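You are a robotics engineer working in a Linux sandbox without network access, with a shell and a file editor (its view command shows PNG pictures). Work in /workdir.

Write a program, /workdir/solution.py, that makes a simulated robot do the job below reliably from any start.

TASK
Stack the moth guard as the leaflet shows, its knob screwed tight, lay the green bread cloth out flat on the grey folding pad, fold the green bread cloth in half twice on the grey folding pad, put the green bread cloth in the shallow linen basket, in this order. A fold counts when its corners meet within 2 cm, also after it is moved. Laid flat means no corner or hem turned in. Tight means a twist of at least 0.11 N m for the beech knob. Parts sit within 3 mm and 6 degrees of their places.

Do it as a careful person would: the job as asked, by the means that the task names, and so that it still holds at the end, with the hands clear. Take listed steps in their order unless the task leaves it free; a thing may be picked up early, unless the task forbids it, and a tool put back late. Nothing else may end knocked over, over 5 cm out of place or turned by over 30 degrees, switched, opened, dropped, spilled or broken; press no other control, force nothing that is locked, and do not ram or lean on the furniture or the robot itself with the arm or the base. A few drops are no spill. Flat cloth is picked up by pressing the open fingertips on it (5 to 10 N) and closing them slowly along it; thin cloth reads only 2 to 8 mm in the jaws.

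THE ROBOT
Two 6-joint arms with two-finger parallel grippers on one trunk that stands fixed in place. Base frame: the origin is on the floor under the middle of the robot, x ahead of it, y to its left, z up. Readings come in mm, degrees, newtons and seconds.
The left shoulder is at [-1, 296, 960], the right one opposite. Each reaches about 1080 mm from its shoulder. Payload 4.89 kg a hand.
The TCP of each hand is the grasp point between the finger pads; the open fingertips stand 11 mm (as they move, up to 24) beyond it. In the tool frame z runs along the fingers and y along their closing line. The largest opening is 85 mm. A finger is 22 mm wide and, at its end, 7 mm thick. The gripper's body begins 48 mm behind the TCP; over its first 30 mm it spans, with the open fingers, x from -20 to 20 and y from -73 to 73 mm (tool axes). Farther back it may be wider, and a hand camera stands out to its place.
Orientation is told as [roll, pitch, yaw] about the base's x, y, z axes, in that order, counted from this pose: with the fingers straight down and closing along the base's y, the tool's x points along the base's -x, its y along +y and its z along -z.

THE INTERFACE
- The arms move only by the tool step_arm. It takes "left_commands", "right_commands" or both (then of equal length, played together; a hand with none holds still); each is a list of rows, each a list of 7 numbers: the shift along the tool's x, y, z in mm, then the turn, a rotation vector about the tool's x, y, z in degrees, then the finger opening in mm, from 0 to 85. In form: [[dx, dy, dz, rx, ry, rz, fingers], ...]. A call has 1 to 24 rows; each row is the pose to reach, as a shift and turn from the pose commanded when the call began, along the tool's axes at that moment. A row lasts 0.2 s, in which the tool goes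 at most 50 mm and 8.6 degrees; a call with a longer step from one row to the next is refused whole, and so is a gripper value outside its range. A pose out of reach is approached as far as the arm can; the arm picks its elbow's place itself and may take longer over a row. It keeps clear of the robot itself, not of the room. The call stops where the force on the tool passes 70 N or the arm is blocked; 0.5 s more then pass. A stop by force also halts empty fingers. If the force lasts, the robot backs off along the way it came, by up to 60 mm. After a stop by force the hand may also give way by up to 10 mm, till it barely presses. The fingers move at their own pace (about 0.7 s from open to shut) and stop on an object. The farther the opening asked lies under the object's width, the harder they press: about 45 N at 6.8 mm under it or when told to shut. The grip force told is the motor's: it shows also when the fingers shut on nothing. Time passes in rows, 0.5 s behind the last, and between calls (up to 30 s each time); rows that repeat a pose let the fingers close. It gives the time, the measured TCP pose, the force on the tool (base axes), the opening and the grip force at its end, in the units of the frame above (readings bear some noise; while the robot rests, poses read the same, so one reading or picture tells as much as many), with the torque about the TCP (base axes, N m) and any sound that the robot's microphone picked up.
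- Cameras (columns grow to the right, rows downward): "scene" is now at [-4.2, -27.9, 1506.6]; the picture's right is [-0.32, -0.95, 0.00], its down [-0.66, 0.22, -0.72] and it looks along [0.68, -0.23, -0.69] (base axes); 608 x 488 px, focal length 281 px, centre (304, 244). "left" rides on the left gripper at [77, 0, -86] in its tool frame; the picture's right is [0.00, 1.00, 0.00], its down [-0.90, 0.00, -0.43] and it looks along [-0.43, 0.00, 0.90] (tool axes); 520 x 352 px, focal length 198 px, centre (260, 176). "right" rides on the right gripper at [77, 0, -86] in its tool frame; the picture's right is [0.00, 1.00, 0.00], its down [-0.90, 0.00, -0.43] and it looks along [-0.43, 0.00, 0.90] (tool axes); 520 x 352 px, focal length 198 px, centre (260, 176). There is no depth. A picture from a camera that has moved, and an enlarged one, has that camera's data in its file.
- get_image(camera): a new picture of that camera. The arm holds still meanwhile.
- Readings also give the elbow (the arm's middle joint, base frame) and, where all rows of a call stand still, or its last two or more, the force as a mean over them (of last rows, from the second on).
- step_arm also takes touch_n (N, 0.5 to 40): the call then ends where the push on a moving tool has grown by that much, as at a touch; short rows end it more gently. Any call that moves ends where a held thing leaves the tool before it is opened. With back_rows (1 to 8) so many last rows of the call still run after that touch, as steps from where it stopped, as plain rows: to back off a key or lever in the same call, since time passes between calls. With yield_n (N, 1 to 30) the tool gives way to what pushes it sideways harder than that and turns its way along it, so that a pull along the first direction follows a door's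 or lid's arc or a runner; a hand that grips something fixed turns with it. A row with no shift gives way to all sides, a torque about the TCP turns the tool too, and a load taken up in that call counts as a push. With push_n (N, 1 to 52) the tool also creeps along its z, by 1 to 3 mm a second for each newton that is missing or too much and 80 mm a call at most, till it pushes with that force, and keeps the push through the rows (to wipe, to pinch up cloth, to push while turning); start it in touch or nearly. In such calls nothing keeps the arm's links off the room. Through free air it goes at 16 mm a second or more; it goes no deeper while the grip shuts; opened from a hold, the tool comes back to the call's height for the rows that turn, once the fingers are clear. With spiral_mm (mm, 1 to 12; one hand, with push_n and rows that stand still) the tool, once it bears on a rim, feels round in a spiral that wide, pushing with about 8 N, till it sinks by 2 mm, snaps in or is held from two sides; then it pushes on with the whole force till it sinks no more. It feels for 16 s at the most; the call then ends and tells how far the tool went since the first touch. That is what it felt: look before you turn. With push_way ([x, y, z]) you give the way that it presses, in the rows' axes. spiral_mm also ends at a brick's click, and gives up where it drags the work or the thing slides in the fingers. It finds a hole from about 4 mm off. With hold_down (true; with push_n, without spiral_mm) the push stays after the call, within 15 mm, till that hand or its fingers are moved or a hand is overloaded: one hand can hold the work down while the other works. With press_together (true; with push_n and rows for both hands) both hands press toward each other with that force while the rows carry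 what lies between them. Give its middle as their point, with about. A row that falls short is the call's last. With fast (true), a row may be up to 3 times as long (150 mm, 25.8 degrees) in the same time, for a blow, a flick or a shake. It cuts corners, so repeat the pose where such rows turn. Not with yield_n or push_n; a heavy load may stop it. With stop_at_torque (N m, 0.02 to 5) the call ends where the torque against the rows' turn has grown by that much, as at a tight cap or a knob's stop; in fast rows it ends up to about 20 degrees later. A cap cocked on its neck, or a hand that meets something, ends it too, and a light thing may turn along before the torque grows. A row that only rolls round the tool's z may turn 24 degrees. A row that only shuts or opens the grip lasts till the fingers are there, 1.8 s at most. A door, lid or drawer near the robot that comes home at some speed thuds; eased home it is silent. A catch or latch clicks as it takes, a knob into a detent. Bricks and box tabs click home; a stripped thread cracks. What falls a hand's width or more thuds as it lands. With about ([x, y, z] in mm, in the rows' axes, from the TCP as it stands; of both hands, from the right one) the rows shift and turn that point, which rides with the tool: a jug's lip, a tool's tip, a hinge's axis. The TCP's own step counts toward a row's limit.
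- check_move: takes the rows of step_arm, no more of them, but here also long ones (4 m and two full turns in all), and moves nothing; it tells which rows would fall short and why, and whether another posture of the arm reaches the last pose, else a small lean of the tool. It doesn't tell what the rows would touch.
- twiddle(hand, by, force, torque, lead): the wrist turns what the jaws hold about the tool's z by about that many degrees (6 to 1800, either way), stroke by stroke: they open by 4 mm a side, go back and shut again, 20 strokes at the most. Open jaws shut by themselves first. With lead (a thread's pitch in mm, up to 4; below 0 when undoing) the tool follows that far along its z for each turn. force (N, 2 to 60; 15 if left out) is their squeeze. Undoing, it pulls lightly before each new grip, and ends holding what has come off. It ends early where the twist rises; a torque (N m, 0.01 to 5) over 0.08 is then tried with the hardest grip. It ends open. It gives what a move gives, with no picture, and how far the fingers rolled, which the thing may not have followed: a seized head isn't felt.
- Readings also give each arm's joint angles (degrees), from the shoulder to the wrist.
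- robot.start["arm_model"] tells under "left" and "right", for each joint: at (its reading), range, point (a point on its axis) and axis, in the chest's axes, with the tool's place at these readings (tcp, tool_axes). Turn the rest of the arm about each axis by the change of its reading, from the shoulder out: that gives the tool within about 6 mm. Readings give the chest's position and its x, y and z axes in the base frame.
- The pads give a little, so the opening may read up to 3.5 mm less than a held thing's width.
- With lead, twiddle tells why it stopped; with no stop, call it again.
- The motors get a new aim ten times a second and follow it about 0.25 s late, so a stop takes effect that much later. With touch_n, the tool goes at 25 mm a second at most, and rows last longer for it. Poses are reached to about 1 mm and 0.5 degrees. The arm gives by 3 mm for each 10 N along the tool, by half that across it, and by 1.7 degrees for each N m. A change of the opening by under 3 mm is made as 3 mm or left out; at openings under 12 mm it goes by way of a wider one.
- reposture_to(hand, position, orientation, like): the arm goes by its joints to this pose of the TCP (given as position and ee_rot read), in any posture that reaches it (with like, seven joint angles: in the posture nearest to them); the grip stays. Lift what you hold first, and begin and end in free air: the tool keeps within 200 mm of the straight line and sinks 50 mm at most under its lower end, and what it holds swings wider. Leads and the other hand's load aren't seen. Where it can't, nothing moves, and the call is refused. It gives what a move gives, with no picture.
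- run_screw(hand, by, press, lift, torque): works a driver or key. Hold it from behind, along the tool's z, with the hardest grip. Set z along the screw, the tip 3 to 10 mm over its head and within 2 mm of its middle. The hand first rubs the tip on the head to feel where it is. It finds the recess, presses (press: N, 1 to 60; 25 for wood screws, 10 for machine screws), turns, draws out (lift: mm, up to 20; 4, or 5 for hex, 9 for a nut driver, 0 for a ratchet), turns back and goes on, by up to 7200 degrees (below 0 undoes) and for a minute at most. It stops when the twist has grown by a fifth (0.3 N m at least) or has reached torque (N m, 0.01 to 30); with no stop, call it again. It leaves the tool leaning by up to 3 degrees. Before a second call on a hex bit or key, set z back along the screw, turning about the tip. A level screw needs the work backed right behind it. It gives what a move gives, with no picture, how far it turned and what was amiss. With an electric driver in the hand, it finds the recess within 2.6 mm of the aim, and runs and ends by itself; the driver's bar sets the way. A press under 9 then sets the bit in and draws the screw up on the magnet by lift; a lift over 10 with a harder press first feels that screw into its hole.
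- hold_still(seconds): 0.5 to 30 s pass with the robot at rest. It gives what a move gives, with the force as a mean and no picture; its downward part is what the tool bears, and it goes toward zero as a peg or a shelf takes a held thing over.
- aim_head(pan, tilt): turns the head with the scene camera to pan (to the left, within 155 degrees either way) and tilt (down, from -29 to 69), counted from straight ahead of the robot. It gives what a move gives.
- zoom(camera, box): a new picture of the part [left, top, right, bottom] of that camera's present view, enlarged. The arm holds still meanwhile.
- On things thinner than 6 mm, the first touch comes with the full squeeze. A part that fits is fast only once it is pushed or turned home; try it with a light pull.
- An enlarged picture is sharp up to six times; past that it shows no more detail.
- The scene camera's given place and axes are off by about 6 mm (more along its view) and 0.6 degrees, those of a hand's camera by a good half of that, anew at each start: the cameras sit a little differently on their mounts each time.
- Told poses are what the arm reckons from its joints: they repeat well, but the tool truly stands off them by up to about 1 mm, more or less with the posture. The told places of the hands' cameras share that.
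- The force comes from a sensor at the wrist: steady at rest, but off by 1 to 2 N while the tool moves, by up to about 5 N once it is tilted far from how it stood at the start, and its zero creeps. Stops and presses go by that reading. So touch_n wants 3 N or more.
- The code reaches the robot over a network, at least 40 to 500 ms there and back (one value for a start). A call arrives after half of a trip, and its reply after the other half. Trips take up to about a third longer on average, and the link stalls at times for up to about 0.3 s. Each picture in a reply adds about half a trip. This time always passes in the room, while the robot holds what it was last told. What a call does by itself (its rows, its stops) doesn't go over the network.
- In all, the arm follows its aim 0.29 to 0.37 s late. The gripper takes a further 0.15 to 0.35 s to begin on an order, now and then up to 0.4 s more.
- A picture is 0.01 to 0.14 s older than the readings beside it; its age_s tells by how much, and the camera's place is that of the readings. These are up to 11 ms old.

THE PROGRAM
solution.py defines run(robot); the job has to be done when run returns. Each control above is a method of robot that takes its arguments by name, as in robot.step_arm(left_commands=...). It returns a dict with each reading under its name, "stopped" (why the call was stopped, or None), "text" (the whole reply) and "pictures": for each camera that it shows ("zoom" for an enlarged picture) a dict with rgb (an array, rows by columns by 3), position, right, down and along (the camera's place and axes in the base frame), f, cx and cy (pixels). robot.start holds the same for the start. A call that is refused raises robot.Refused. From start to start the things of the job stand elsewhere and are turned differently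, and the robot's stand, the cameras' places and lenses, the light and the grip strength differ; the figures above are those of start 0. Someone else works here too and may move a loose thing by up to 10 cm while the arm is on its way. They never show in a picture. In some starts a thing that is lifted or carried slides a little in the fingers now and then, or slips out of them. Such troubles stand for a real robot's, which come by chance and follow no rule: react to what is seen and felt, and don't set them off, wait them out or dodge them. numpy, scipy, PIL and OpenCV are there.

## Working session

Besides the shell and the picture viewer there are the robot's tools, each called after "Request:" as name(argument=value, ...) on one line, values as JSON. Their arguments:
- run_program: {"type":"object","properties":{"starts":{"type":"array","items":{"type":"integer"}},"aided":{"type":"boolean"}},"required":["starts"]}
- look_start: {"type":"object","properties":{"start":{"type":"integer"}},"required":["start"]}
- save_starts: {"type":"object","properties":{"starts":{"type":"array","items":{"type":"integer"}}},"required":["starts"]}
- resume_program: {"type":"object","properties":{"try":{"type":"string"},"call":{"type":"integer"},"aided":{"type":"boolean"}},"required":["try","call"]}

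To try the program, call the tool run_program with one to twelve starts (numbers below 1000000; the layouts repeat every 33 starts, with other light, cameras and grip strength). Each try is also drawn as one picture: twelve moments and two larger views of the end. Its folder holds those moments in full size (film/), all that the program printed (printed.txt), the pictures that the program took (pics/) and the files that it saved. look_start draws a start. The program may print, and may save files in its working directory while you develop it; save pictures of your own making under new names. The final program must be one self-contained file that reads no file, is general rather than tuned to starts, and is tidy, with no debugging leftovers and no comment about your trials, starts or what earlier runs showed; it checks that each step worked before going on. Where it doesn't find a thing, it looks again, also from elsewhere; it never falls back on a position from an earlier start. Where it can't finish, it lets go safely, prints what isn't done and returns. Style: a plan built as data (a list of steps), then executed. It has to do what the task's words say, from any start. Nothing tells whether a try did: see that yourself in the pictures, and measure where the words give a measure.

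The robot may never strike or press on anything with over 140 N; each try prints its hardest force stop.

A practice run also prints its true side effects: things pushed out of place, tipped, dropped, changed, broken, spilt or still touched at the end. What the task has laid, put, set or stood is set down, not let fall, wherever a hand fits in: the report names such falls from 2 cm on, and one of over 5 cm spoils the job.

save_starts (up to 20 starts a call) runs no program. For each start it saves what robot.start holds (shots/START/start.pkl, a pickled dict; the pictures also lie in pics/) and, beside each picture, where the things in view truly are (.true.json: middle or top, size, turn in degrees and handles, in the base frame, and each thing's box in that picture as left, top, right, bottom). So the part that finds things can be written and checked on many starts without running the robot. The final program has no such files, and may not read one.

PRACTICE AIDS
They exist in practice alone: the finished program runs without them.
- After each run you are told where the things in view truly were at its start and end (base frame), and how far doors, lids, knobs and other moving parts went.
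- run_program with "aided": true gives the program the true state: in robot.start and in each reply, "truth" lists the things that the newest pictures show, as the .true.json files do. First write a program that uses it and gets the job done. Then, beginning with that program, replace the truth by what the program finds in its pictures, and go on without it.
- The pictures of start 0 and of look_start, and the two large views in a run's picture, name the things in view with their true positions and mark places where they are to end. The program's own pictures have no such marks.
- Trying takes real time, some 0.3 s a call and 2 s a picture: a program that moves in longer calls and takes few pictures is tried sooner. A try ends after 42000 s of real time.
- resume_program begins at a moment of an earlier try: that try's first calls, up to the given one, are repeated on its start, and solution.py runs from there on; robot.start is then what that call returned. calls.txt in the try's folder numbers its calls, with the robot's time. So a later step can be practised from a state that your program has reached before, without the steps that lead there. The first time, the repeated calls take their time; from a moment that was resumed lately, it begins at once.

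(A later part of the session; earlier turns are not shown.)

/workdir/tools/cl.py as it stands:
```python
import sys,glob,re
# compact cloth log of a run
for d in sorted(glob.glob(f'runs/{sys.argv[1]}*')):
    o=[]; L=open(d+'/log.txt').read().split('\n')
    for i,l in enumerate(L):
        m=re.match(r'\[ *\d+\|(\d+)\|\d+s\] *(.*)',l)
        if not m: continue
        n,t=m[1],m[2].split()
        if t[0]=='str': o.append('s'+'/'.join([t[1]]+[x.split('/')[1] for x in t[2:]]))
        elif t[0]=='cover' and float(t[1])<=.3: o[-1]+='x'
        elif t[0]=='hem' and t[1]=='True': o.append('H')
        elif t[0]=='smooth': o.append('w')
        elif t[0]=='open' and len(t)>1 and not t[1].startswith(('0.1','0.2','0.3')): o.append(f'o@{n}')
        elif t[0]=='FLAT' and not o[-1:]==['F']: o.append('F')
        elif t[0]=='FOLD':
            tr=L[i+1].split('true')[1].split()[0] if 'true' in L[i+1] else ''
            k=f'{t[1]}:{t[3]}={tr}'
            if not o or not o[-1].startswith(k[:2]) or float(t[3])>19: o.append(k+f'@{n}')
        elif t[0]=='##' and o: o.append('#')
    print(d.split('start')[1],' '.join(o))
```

```bash
cd /workdir; python3 tools/cl.py 060; grep -E "##|CRASH|LEFT|TIME" runs/060_start889/log.txt | head -40
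```

```text
882 s495/62/11 s328/59/15 s462/25/15 s297/19/6 s506/12/10 s301/14/16 o@466 w F 2:11=[15,18]@504 4:12=12@542
883 s519/13/22 s326/13/13 F 2:8=[7,10]@356 4:11=9@394
884 s519/19/20 s312/20/18 F 2:8=[8,12]@358 4:9=12@396
885 s519/21/8 s337/19/15 F 2:14=[10,17]@340 4:11=9@378
886 s519/14/18 s321/15/18 o@326 s495/38/16 s289/38/10x s519/13/12 s297/13/12x s518/18/13 s293/17/23 s519/11/16 s293/11/20 H s339/18/20 F 2:14=[10,17]@610 4:10=10@648
887 s500/10/22 s334/11/16 o@289 H s347/17/17 o@322 w o@329 s487/36/13 s337/29/14 F 2:10=[15,20]@411 4:10=14@449
888 s519/18/13 s391/18/91x s516/14/15 s306/14/19x s519/13/25 s282/10/9x s519/13/15 s302/11/19 o@457 w F 2:10=[14,20]@495 4:17=24@533 # # s517/12/21 s462/12/19x s515/20/12 s299/19/19 F 2:8=[10,10]@735 4:13=12@773
889 s519/17/19 s321/17/18 F 2:15=[15,18]@382 4:39=23@420 # # # s519/30/28 s319/30/14 o@713 H s340/28/14 o@746 s519/11/3 s291/13/25 o@798 s519/19/15 s320/20/14
890 s519/17/10 s316/17/18 F 2:14=[15,17]@362 4:15=23@400
893 s519/20/13 s296/20/18 o@346 s494/24/14 s309/24/12 s498/26/18 s463/26/32x s518/21/24 s309/20/14 o@494 H s343/16/17 F 2:10=[11,16]@560 4:15=15@598
908 s515/13/15 s317/13/17 F 2:12=[9,12]@350 4:13=8@388
911 s519/45/4 s292/45/19 F 2:12=[13,15]@362 4:12=10@400 4:20=24@423
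[ 197|73|125s] ## Could not stand the knob clear of the growing stack: the beech knob is not in the jaws.
[ 273|99|182s] ## Could not stack part 3, a cedar ring: stopped in row 3 (left hand): the held thing left the tool; the commanded pose is now the measured one
[ 304|112|208s] ## Could not stack part 3, a cedar ring: stopped in row 8 (left hand): the held thing left the tool; the commanded pose is now the measured one
[ 631|207|398s] ## Could not stack part 7, a cedar ring: stopped in row 4 (left hand): the held thing left the tool; the commanded pose is now the measured one
[ 680|223|431s] ## Could not stack part 7, a cedar ring: no loose cedar ring is in sight.
[ 704|236|458s] ## Could not stack part 7, a cedar ring: no loose cedar ring is in sight.
[ 728|249|484s] ## Could not stack part 7, a cedar ring: no loose cedar ring is in sight.
[ 753|262|511s] ## Could not stack part 7, a cedar ring: no loose cedar ring is in sight.
[ 759|263|518s] LEFT ['stack part 7']
[1813|420|849s] ## Could not fold the cloth in half again: the corners of the cloth do not meet.
[1820|425|857s] ## Could not fold the cloth in half: the cloth does not lie flat.
[3147|581|1186s] ## Could not lay the cloth out flat: the lowest corner of the cloth eludes the jaws.
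[5403|860|1805s] TIME
```

```bash
cd /workdir; python3 tools/foldstat.py 060; python3 tools/rel.py 060; wc src/*.py
```

```text
882:504 | l l48 o16>14 in16 hb7 ht23 E -15,-10 | r l48 o14>13 in15 hb24 ht16 E 10,-11 
883:356 | l l48 o14>12 in19 hb9 ht19 E -9,-5 | r l48 o12>15 in15 hb22 ht18 E 4,-6 
884:358 | l l48 o16>11 in22 hb10 ht21 E -6,-5 | r l42 o11>17 in13 hb29 ht19 E 10,-5 
885:340 | l l48 o14>12 in16 hb9 ht17 E -7,-7 | r l48 o12>13 in12 hb27 ht13 E 15,-8 
886:610 | l l48 o13>11 in19 hb10 ht18 E -7,-7 | r l48 o14>15 in15 hb28 ht15 E 13,-10 
887:411 | l l48 o11>15 in16 hb8 ht20 E -12,-8 | r l48 o16>14 in17 hb27 ht17 E 10,-13 
888:495 | l l48 o17>13 in22 hb8 ht22 E -12,-5 | r l48 o12>13 in16 hb28 ht18 E 11,-8 
888:735 | l l48 o14>10 in21 hb9 ht18 E -9,3 | r l48 o14>14 in14 hb30 ht22 E 8,-5 
889:382 | l l48 o12>11 in15 hb11 ht21 E -10,-10 | r l48 o14>12 in13 hb28 ht12 E 15,-10 
890:362 | l l48 o13>12 in17 hb6 ht21 E -13,-6 | r l48 o12>16 in13 hb28 ht16 E 12,-10 
893:560 | l l48 o14>11 in15 hb7 ht18 E -9,-4 | r l36 o13>15 in11 hb29 ht18 E 11,-5 
908:350 | l l48 o13>10 in17 hb8 ht16 E -8,-6 | r l42 o14>17 in12 hb27 ht18 E 9,-6 
911:362 | l l48 o13>12 in15 hb7 ht20 E -12,-9 | r l32 o13>13 in14 hb26 ht16 E 10,-9 

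882:542 l48 o17,9>21,16 trail -12,-9>1,1 top 7,-10 hb23,22 ht21 E 0,-0 max 12
883:394 l48 o14,14>17,19 trail 5,5>2,-3 top -5,8 hb24,22 ht22 E 1,0 max 9
884:396 l42 o22,19>23,24 trail 6,10>2,-1 top 2,-5 hb24,22 ht27 E -4,6 max 12
885:378 l48 o17,10>18,13 trail 8,15>2,1 top 7,-6 hb23,20 ht22 E -1,-0 max 9
886:648 l48 o15,15>24,20 trail 10,13>0,0 top 6,-6 hb23,23 ht24 E -2,6 max 10
887:449 l48 o18,12>20,16 trail 14,9>-2,-2 top 5,-8 hb21,24 ht23 E -2,4 max 14
888:533 l48 o8,17>24,20 trail 8,11>2,-0 top 8,-18 hb23,21 ht26 E -4,2 max 24
888:773 l48 o14,18>22,21 trail 4,10>3,1 top 2,-8 hb23,20 ht24 E -3,3 max 12
889:420 l48 o14,5>16,13 trail 11,16>1,-0 top 0,-5 hb46,45 ht40 E 6,19 max 23
890:400 l48 o13,15>32,25 trail 11,12>1,-1 top 7,-19 hb24,22 ht33 E -11,8 max 23
893:598 l36 o17,15>24,20 trail 4,12>2,-1 top 7,-13 hb28,27 ht29 E -1,3 max 15
908:388 l42 o17,11>20,16 trail 6,9>-1,1 top 4,-7 hb23,24 ht23 E -0,-1 max 8
911:400 l32 o19,10>22,18 trail 9,9>1,-1 top 7,-7 hb28,27 ht25 E 1,2 max 10

882 LRLR| 48 held -12,9 hb 7 bz 1 drag -11,-5 b -1 E -15,-10 | 48 -10 -6,1 E 10,-11
883 LRLR| 48 held -9,9 hb 9 bz 1 drag -10,-4 b -1 E -9,-5 | 48 -10 -8,0 E 4,-6
884 LRLR| 48 held -9,7 hb 10 bz 8 drag -12,-4 b -5 E -6,-5 | 42 -12 -7,-0 E 10,-5
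885 LRLR| 48 held -9,8 hb 9 bz 6 drag -7,-4 b 0 E -7,-7 | 48 -8 -5,0 E 15,-8
886 LRLR| 48 held -9,7 hb 10 bz 1 drag -9,-1 b -1 E -7,-7 | 48 -11 -4,0 E 13,-10
887 LRLR| 48 held -12,10 hb 8 bz 1 drag -9,-5 b 0 E -12,-8 | 48 -10 -7,1 E 10,-13
888 LRLR| 48 held -8,6 hb 9 bz 0 drag -10,-2 b -0 E -9,3 | 48 -11 -12,4 E 8,-5
888 LRLR| 48 held -9,6 hb 8 bz 0 drag -13,-5 b -2 E -12,-5 | 48 -9 -9,2 E 11,-8
889 LLR | 48 held -9,7 hb 11 bz 1 drag -13,-6 b 0 E -10,-10 | 48 -9 -3,-1 E 15,-10
890 LRLR| 48 held -8,7 hb 6 bz 1 drag -13,-5 b -2 E -13,-6 | 48 -11 -5,0 E 12,-10
893 LRLR| 48 held -8,7 hb 7 bz 3 drag -10,-2 b -2 E -9,-4 | 36 -8 -10,5 E 11,-5
908 LRLR| 48 held -8,7 hb 8 bz 6 drag -8,-2 b -0 E -8,-6 | 42 -11 -7,3 E 9,-6
911 LRLR| 48 held -10,8 hb 7 bz 2 drag -10,-2 b -1 E -12,-9 | 32 -7 -9,1 E 10,-9
   339   1897  15283 src/a_base.py
   164   1053   8871 src/b_room.py
   227   1542  12282 src/c_see.py
   191   1323  11022 src/d_outline.py
    61    242   3333 src/dev.py
   438   3108  24979 src/e_guard.py
   463   3149  25514 src/f_cloth.py
   130    944   7286 src/g_fold.py
    55    239   2155 src/h_plan.py
  2068  13497 110725 total
```

```bash
cd /workdir; cat src/g_fold.py src/h_plan.py; cat exp/all.py; cat tools/final.sh
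```

```text
class Folder(Spreader):
    """Folds the cloth and puts it away. Its near end is slid over the table's edge, so that the jaws get all layers."""

    TOLERANCE = {2: 17, 4: 16}
    BITE = 30.0

    def __init__(self, room):
        super().__init__(room)
        self.sizes = {}

    def dangle(self, hand, frame, place, least):
        """The least leaning row in which a hand holds the cloth at a place in a frame."""
        rows = [self.lip(hand, frame.at(*place), 0, frame.yaw, lean) for lean in range(least, 69, 4)]
        return max(rows, key=lambda row: min(6, self.body.reach[hand].margin(*row[:2])))

    def withdraw(self):
        """Opens both hands and draws their lower fingers out from under the hem."""
        ways, back = {}, -self.edge.x
        for hand, side in SIDES.items():
            p, axes = self.body.aim[hand]
            p = p + 13 * side * axes[:, 1]
            ways[hand] = [(p + shift, None, 30) for shift in (0, 0, 0, 40 * back + 6 * UP, 65 * back + 50 * UP)]
        self.body.travel(ways, pace=14)

    def double(self, quad, length, y, layers, lead):
        """Hangs the cloth by its near end, draws its lower half onto the pad and lays the upper half back on that.
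        The hands end ahead of the lower hem by a lead (x, y), since the held hem falls back when it is let go.
        A lead to the side needs a slanted crease, which turns the upper half."""
        body, edge, slant = self.body, self.edge, -math.degrees(2 * lead[1] / length)
        width = self.offer(*quad.corners[:2], y)
        half = width / 2 - self.INSET

        def move(frame, way, wider=0.0, **options):
            body.travel({h: [self.dangle(h, frame, (x, side * (half + wider), z), self.lean[h]) for x, z in way]
                         for h, side in SIDES.items()}, **options)
            self.check_hold(*HANDS)
        self.clamp({h: y + side * half for h, side in SIDES.items()}, HANDS if layers == 1 else ["right"])
        track = Frame(edge.at(0, y), edge.yaw)
        move(track, [(10, 50)])
        move(track, [(10, 50)], 9, touch_n=3, pace=0.6)
        half = max(half, self.span() / 2 - 1)
        move(track, [(46, length - 40), (36, length + 10), (-39, length + 10), (-39, length - 100)], pace=30)
        hem = 275 - 0.655 * length
        move(track, [(56, length - 105), (190, 0.62 * length), (275, 0.48 * length)], pace=22)
        move(Frame(track.at(hem, lead[1]), edge.yaw + slant),
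             [(245 - hem, 0.38 * length), (110, 0.3 * length), (72, 0.2 * length)], pace=22)
        left, right = (track.at(hem + 10, side * width / 2, layers) for side in SIDES.values())
        for way in ([(11, 58)], [(3, 34), (0, 9 + 2 * layers), (-3, 9 + 2 * layers)]):
            left, right = self.sight_end(HANDS, left, right)
            end = Frame(at_height((left + right) / 2, self.room.z), bearing(left - right) - 90)
            move(Frame(end.at(*lead), end.yaw + slant), way, pace=14)
        self.withdraw()
        self.room.park("left")

    def misfit(self, quad, layers):
        """About how far the corners of the folded cloth are apart, from its excess size and the steps in its outline."""
        width, depth = self.sizes[layers]
        if layers == 2 and quad.sides[0] < quad.sides[1]:
            width, depth = depth, width
        excess = np.abs(quad.sides - [width, depth, width, depth])
        halved = np.array([width, depth]) < 0.75 * self.side
        notch = 1.65 * quad.blunt[quad.hemmed] * (layers == 4)
        return max(norm(excess.reshape(2, 2).max(0) * (1 + halved)), quad.blunt.max(), quad.ragged, notch)

    def inspect(self, layers, outline=None, allowance=0):
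        quad = Quad(outline or self.overview(), self.edge.yaw)
        if self.misfit(quad, layers) > self.TOLERANCE[layers] + allowance:
            raise Undone("the corners of the cloth do not meet")
        return quad

    def fold_once(self):
        outline = self.overview()
        if self.bluntness(outline) > self.BLUNT + 1.5:
            raise Undone("the cloth does not lie flat")
        quad = Quad(outline, self.edge.yaw)
        length = quad.sides[1::2].mean()
        self.sizes[2] = quad.sides[2] + 2, length / 2 - 1
        self.double(quad, length - 3, -15, 1, (self.OVERHANG + 7.5, -8))
        self.inspect(2)

    def fold_again(self):
        """Turns the strip end-on, which may bend it until it is hung up, and doubles it."""
        edge, quad = self.edge, self.inspect(2)
        width, length = sorted(quad.sides.reshape(2, 2).mean(0))
        self.sizes[4] = width + 2, length / 2 - 2
        if quad.sides[0] > quad.sides[1]:
            self.swivel(quad.middle, edge.yaw + 95 - quad.yaw, *(edge.at(length / 2 + x, 40) for x in (-8, 6)))
            quad = self.inspect(2, allowance=18)
        self.double(quad, length - 3, 72, 2, (self.OVERHANG + 9.5 + 0.4 * (48 - self.lean["right"]), 2))
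        self.inspect(4)

    def lay_in(self, length):
        """Sets the hanging tip of the cloth into a far corner of the basket and lays the rest down toward the near one."""
        body, basket = self.body, self.room.basket
        floor, far = Frame(at_height(basket.centre, self.room.z + 5), basket.yaw - 45), 1.1 * basket.half
        curve = [(0, 1.22, 10), (0, 1, 10), (0.17, 0.85, 14), (0.36, 0.72, 18), (0.52, 0.52, 34), (0.66, 0.28, 42)]
        way = [((far - x * length, 0, z * length), lean) for x, z, lean in curve]
        body.travel({"right": [self.dangle("right", floor, *stop) for stop in way]}, pace=16)
        way = [((-0.56 * basket.half, 0, z), lean) for z, lean in ((45, 38), (15, 31))]
        body.travel({"right": [self.dangle("right", floor, *stop) for stop in way]}, pace=8)
        self.check_hold("right")
        p, axes = body.aim["right"]
        body.travel({"right": [(p - back * axes[:, 2], None, 18) for back in (0, 0, 0, 70)]}, pace=12)

    def stow(self):
        """Carries the folded cloth by its four corners, so that they stay together, and lays it into the basket."""
        room, body, edge = self.room, self.body, self.edge
        room.find_basket()
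        quad = self.inspect(4)
        if edge.local(quad.middle)[1] < -room.pad.half:
            raise Undone("the cloth has left the pad")
        outward = quad.corners[quad.hemmed] - quad.middle
        self.swivel(quad.middle, 1.03 * wrap(edge.yaw + 180 - bearing(outward)),
                    *(edge.at(norm(outward) + x, 0) for x in (20, -self.BITE)))
        self.clamp({"right": 0}, (), self.BITE)
        length = 2 * norm(outward) - self.BITE
        way = [(edge, (10, 0, 60), 38), (edge, (85, 0, length - 20), 10), (edge, (105, 0, length + 70), 10),
               (room.basket, (-30, 0, length + 30), 10)]
        body.travel({"right": [self.dangle("right", *stop) for stop in way]}, pace=24)
        self.check_hold("right")
        room.see_basket(body.look("right"))
        self.lay_in(length)
        picture = room.view("right", at_height(room.basket.centre, room.z), 400, 190)
        room.see_basket(picture)
        quad = self.inspect(4, Outline(picture, at_height(room.basket.centre, room.z + 9)), allowance=8)
        if np.abs(room.basket.local(quad.corners)).max() > room.basket.half:
            raise Undone("the cloth lies over the basket's rim")
        room.park(*HANDS)


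# ---------------------------------------------------------------- the plan

LEAFLET = [RING, CAPSULE, RING, CAPSULE, RING, CAPSULE, RING]
PATIENCE = 90 * 60
Step = namedtuple("Step", "goal action let_go tries")


def make_plan(room):
    guard, cloth = Guard(room, LEAFLET), Folder(room)
    rest = partial(room.park, *HANDS)
    stacking = [Step(f"stack part {number}, a {kind.name}", partial(guard.stack, kind), guard.let_go, 6)
                for number, kind in enumerate(LEAFLET, 1)]
    return [
        Step("measure the hand cameras", room.calibrate, rest, 2),
        Step("find the pad and the basket", room.survey, rest, 3),
        *stacking[:2],
        Step("stand the knob clear of the growing stack", guard.stand_knob, guard.let_go, 6),
        *stacking[2:],
        Step("screw the knob tight", guard.screw_knob, guard.let_go, 6),
        Step("find the table's edge", cloth.feel_edge, cloth.let_go, 3),
        Step("lay the cloth out flat", cloth.flatten, cloth.let_go, 20),
        Step("fold the cloth in half", cloth.fold_once, cloth.let_go, 10),
        Step("fold the cloth in half again", cloth.fold_again, cloth.let_go, 7),
        Step("put the cloth in the basket", cloth.stow, cloth.let_go, 5),
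    ]


def execute(plan, body):
    """Does the steps in order, going back when an earlier result is lost; gives the steps that are not done."""
    misses, index = [0] * len(plan), 0
    while index < len(plan):
        step = plan[index]
        try:
            step.action()
            index += 1
        except Miss as miss:
            print(f"Could not {step.goal}: {miss}.")
            for _ in range(3):
                with suppress(Miss):
                    step.let_go()
                    break
            misses[index] += 1
            spent = misses[index] >= step.tries or body.state["time_s"] > PATIENCE
            index -= isinstance(miss, Undone)
            if spent:
                break
    return plan[index:]


def run(robot):
    body = Body(robot)
    left = execute(make_plan(Room(body)), body)
    print("Not done: " + "; ".join(step.goal for step in left) if left else "The job is done.")
_LIMIT=5400
_c2=Body.call
def _timed(self,name,**k):
    if _time.time()-_T0>_LIMIT: raise RuntimeError('time')
    return _c2(self,name,**k)
Body.call=_timed
def _run(robot):
    room=Room(Body(robot)); plan=make_plan(room)
    for part in ([s._replace(tries=5) for s in plan[:11]],plan[11:]):
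        try: say('LEFT',[s.goal[:12] for s in execute(part,room.body)][:1])
        except RuntimeError: say('TIME'); return
        except Exception: say('CRASH',_tb.format_exc()[-500:].replace('\n',' ')[-330:]); plan[3].let_go()
#!/bin/bash
cd /workdir; tools/mk.sh src/a_base.py src/c_see.py src/d_outline.py src/b_room.py src/e_guard.py src/f_cloth.py src/g_fold.py src/h_plan.py; date
```

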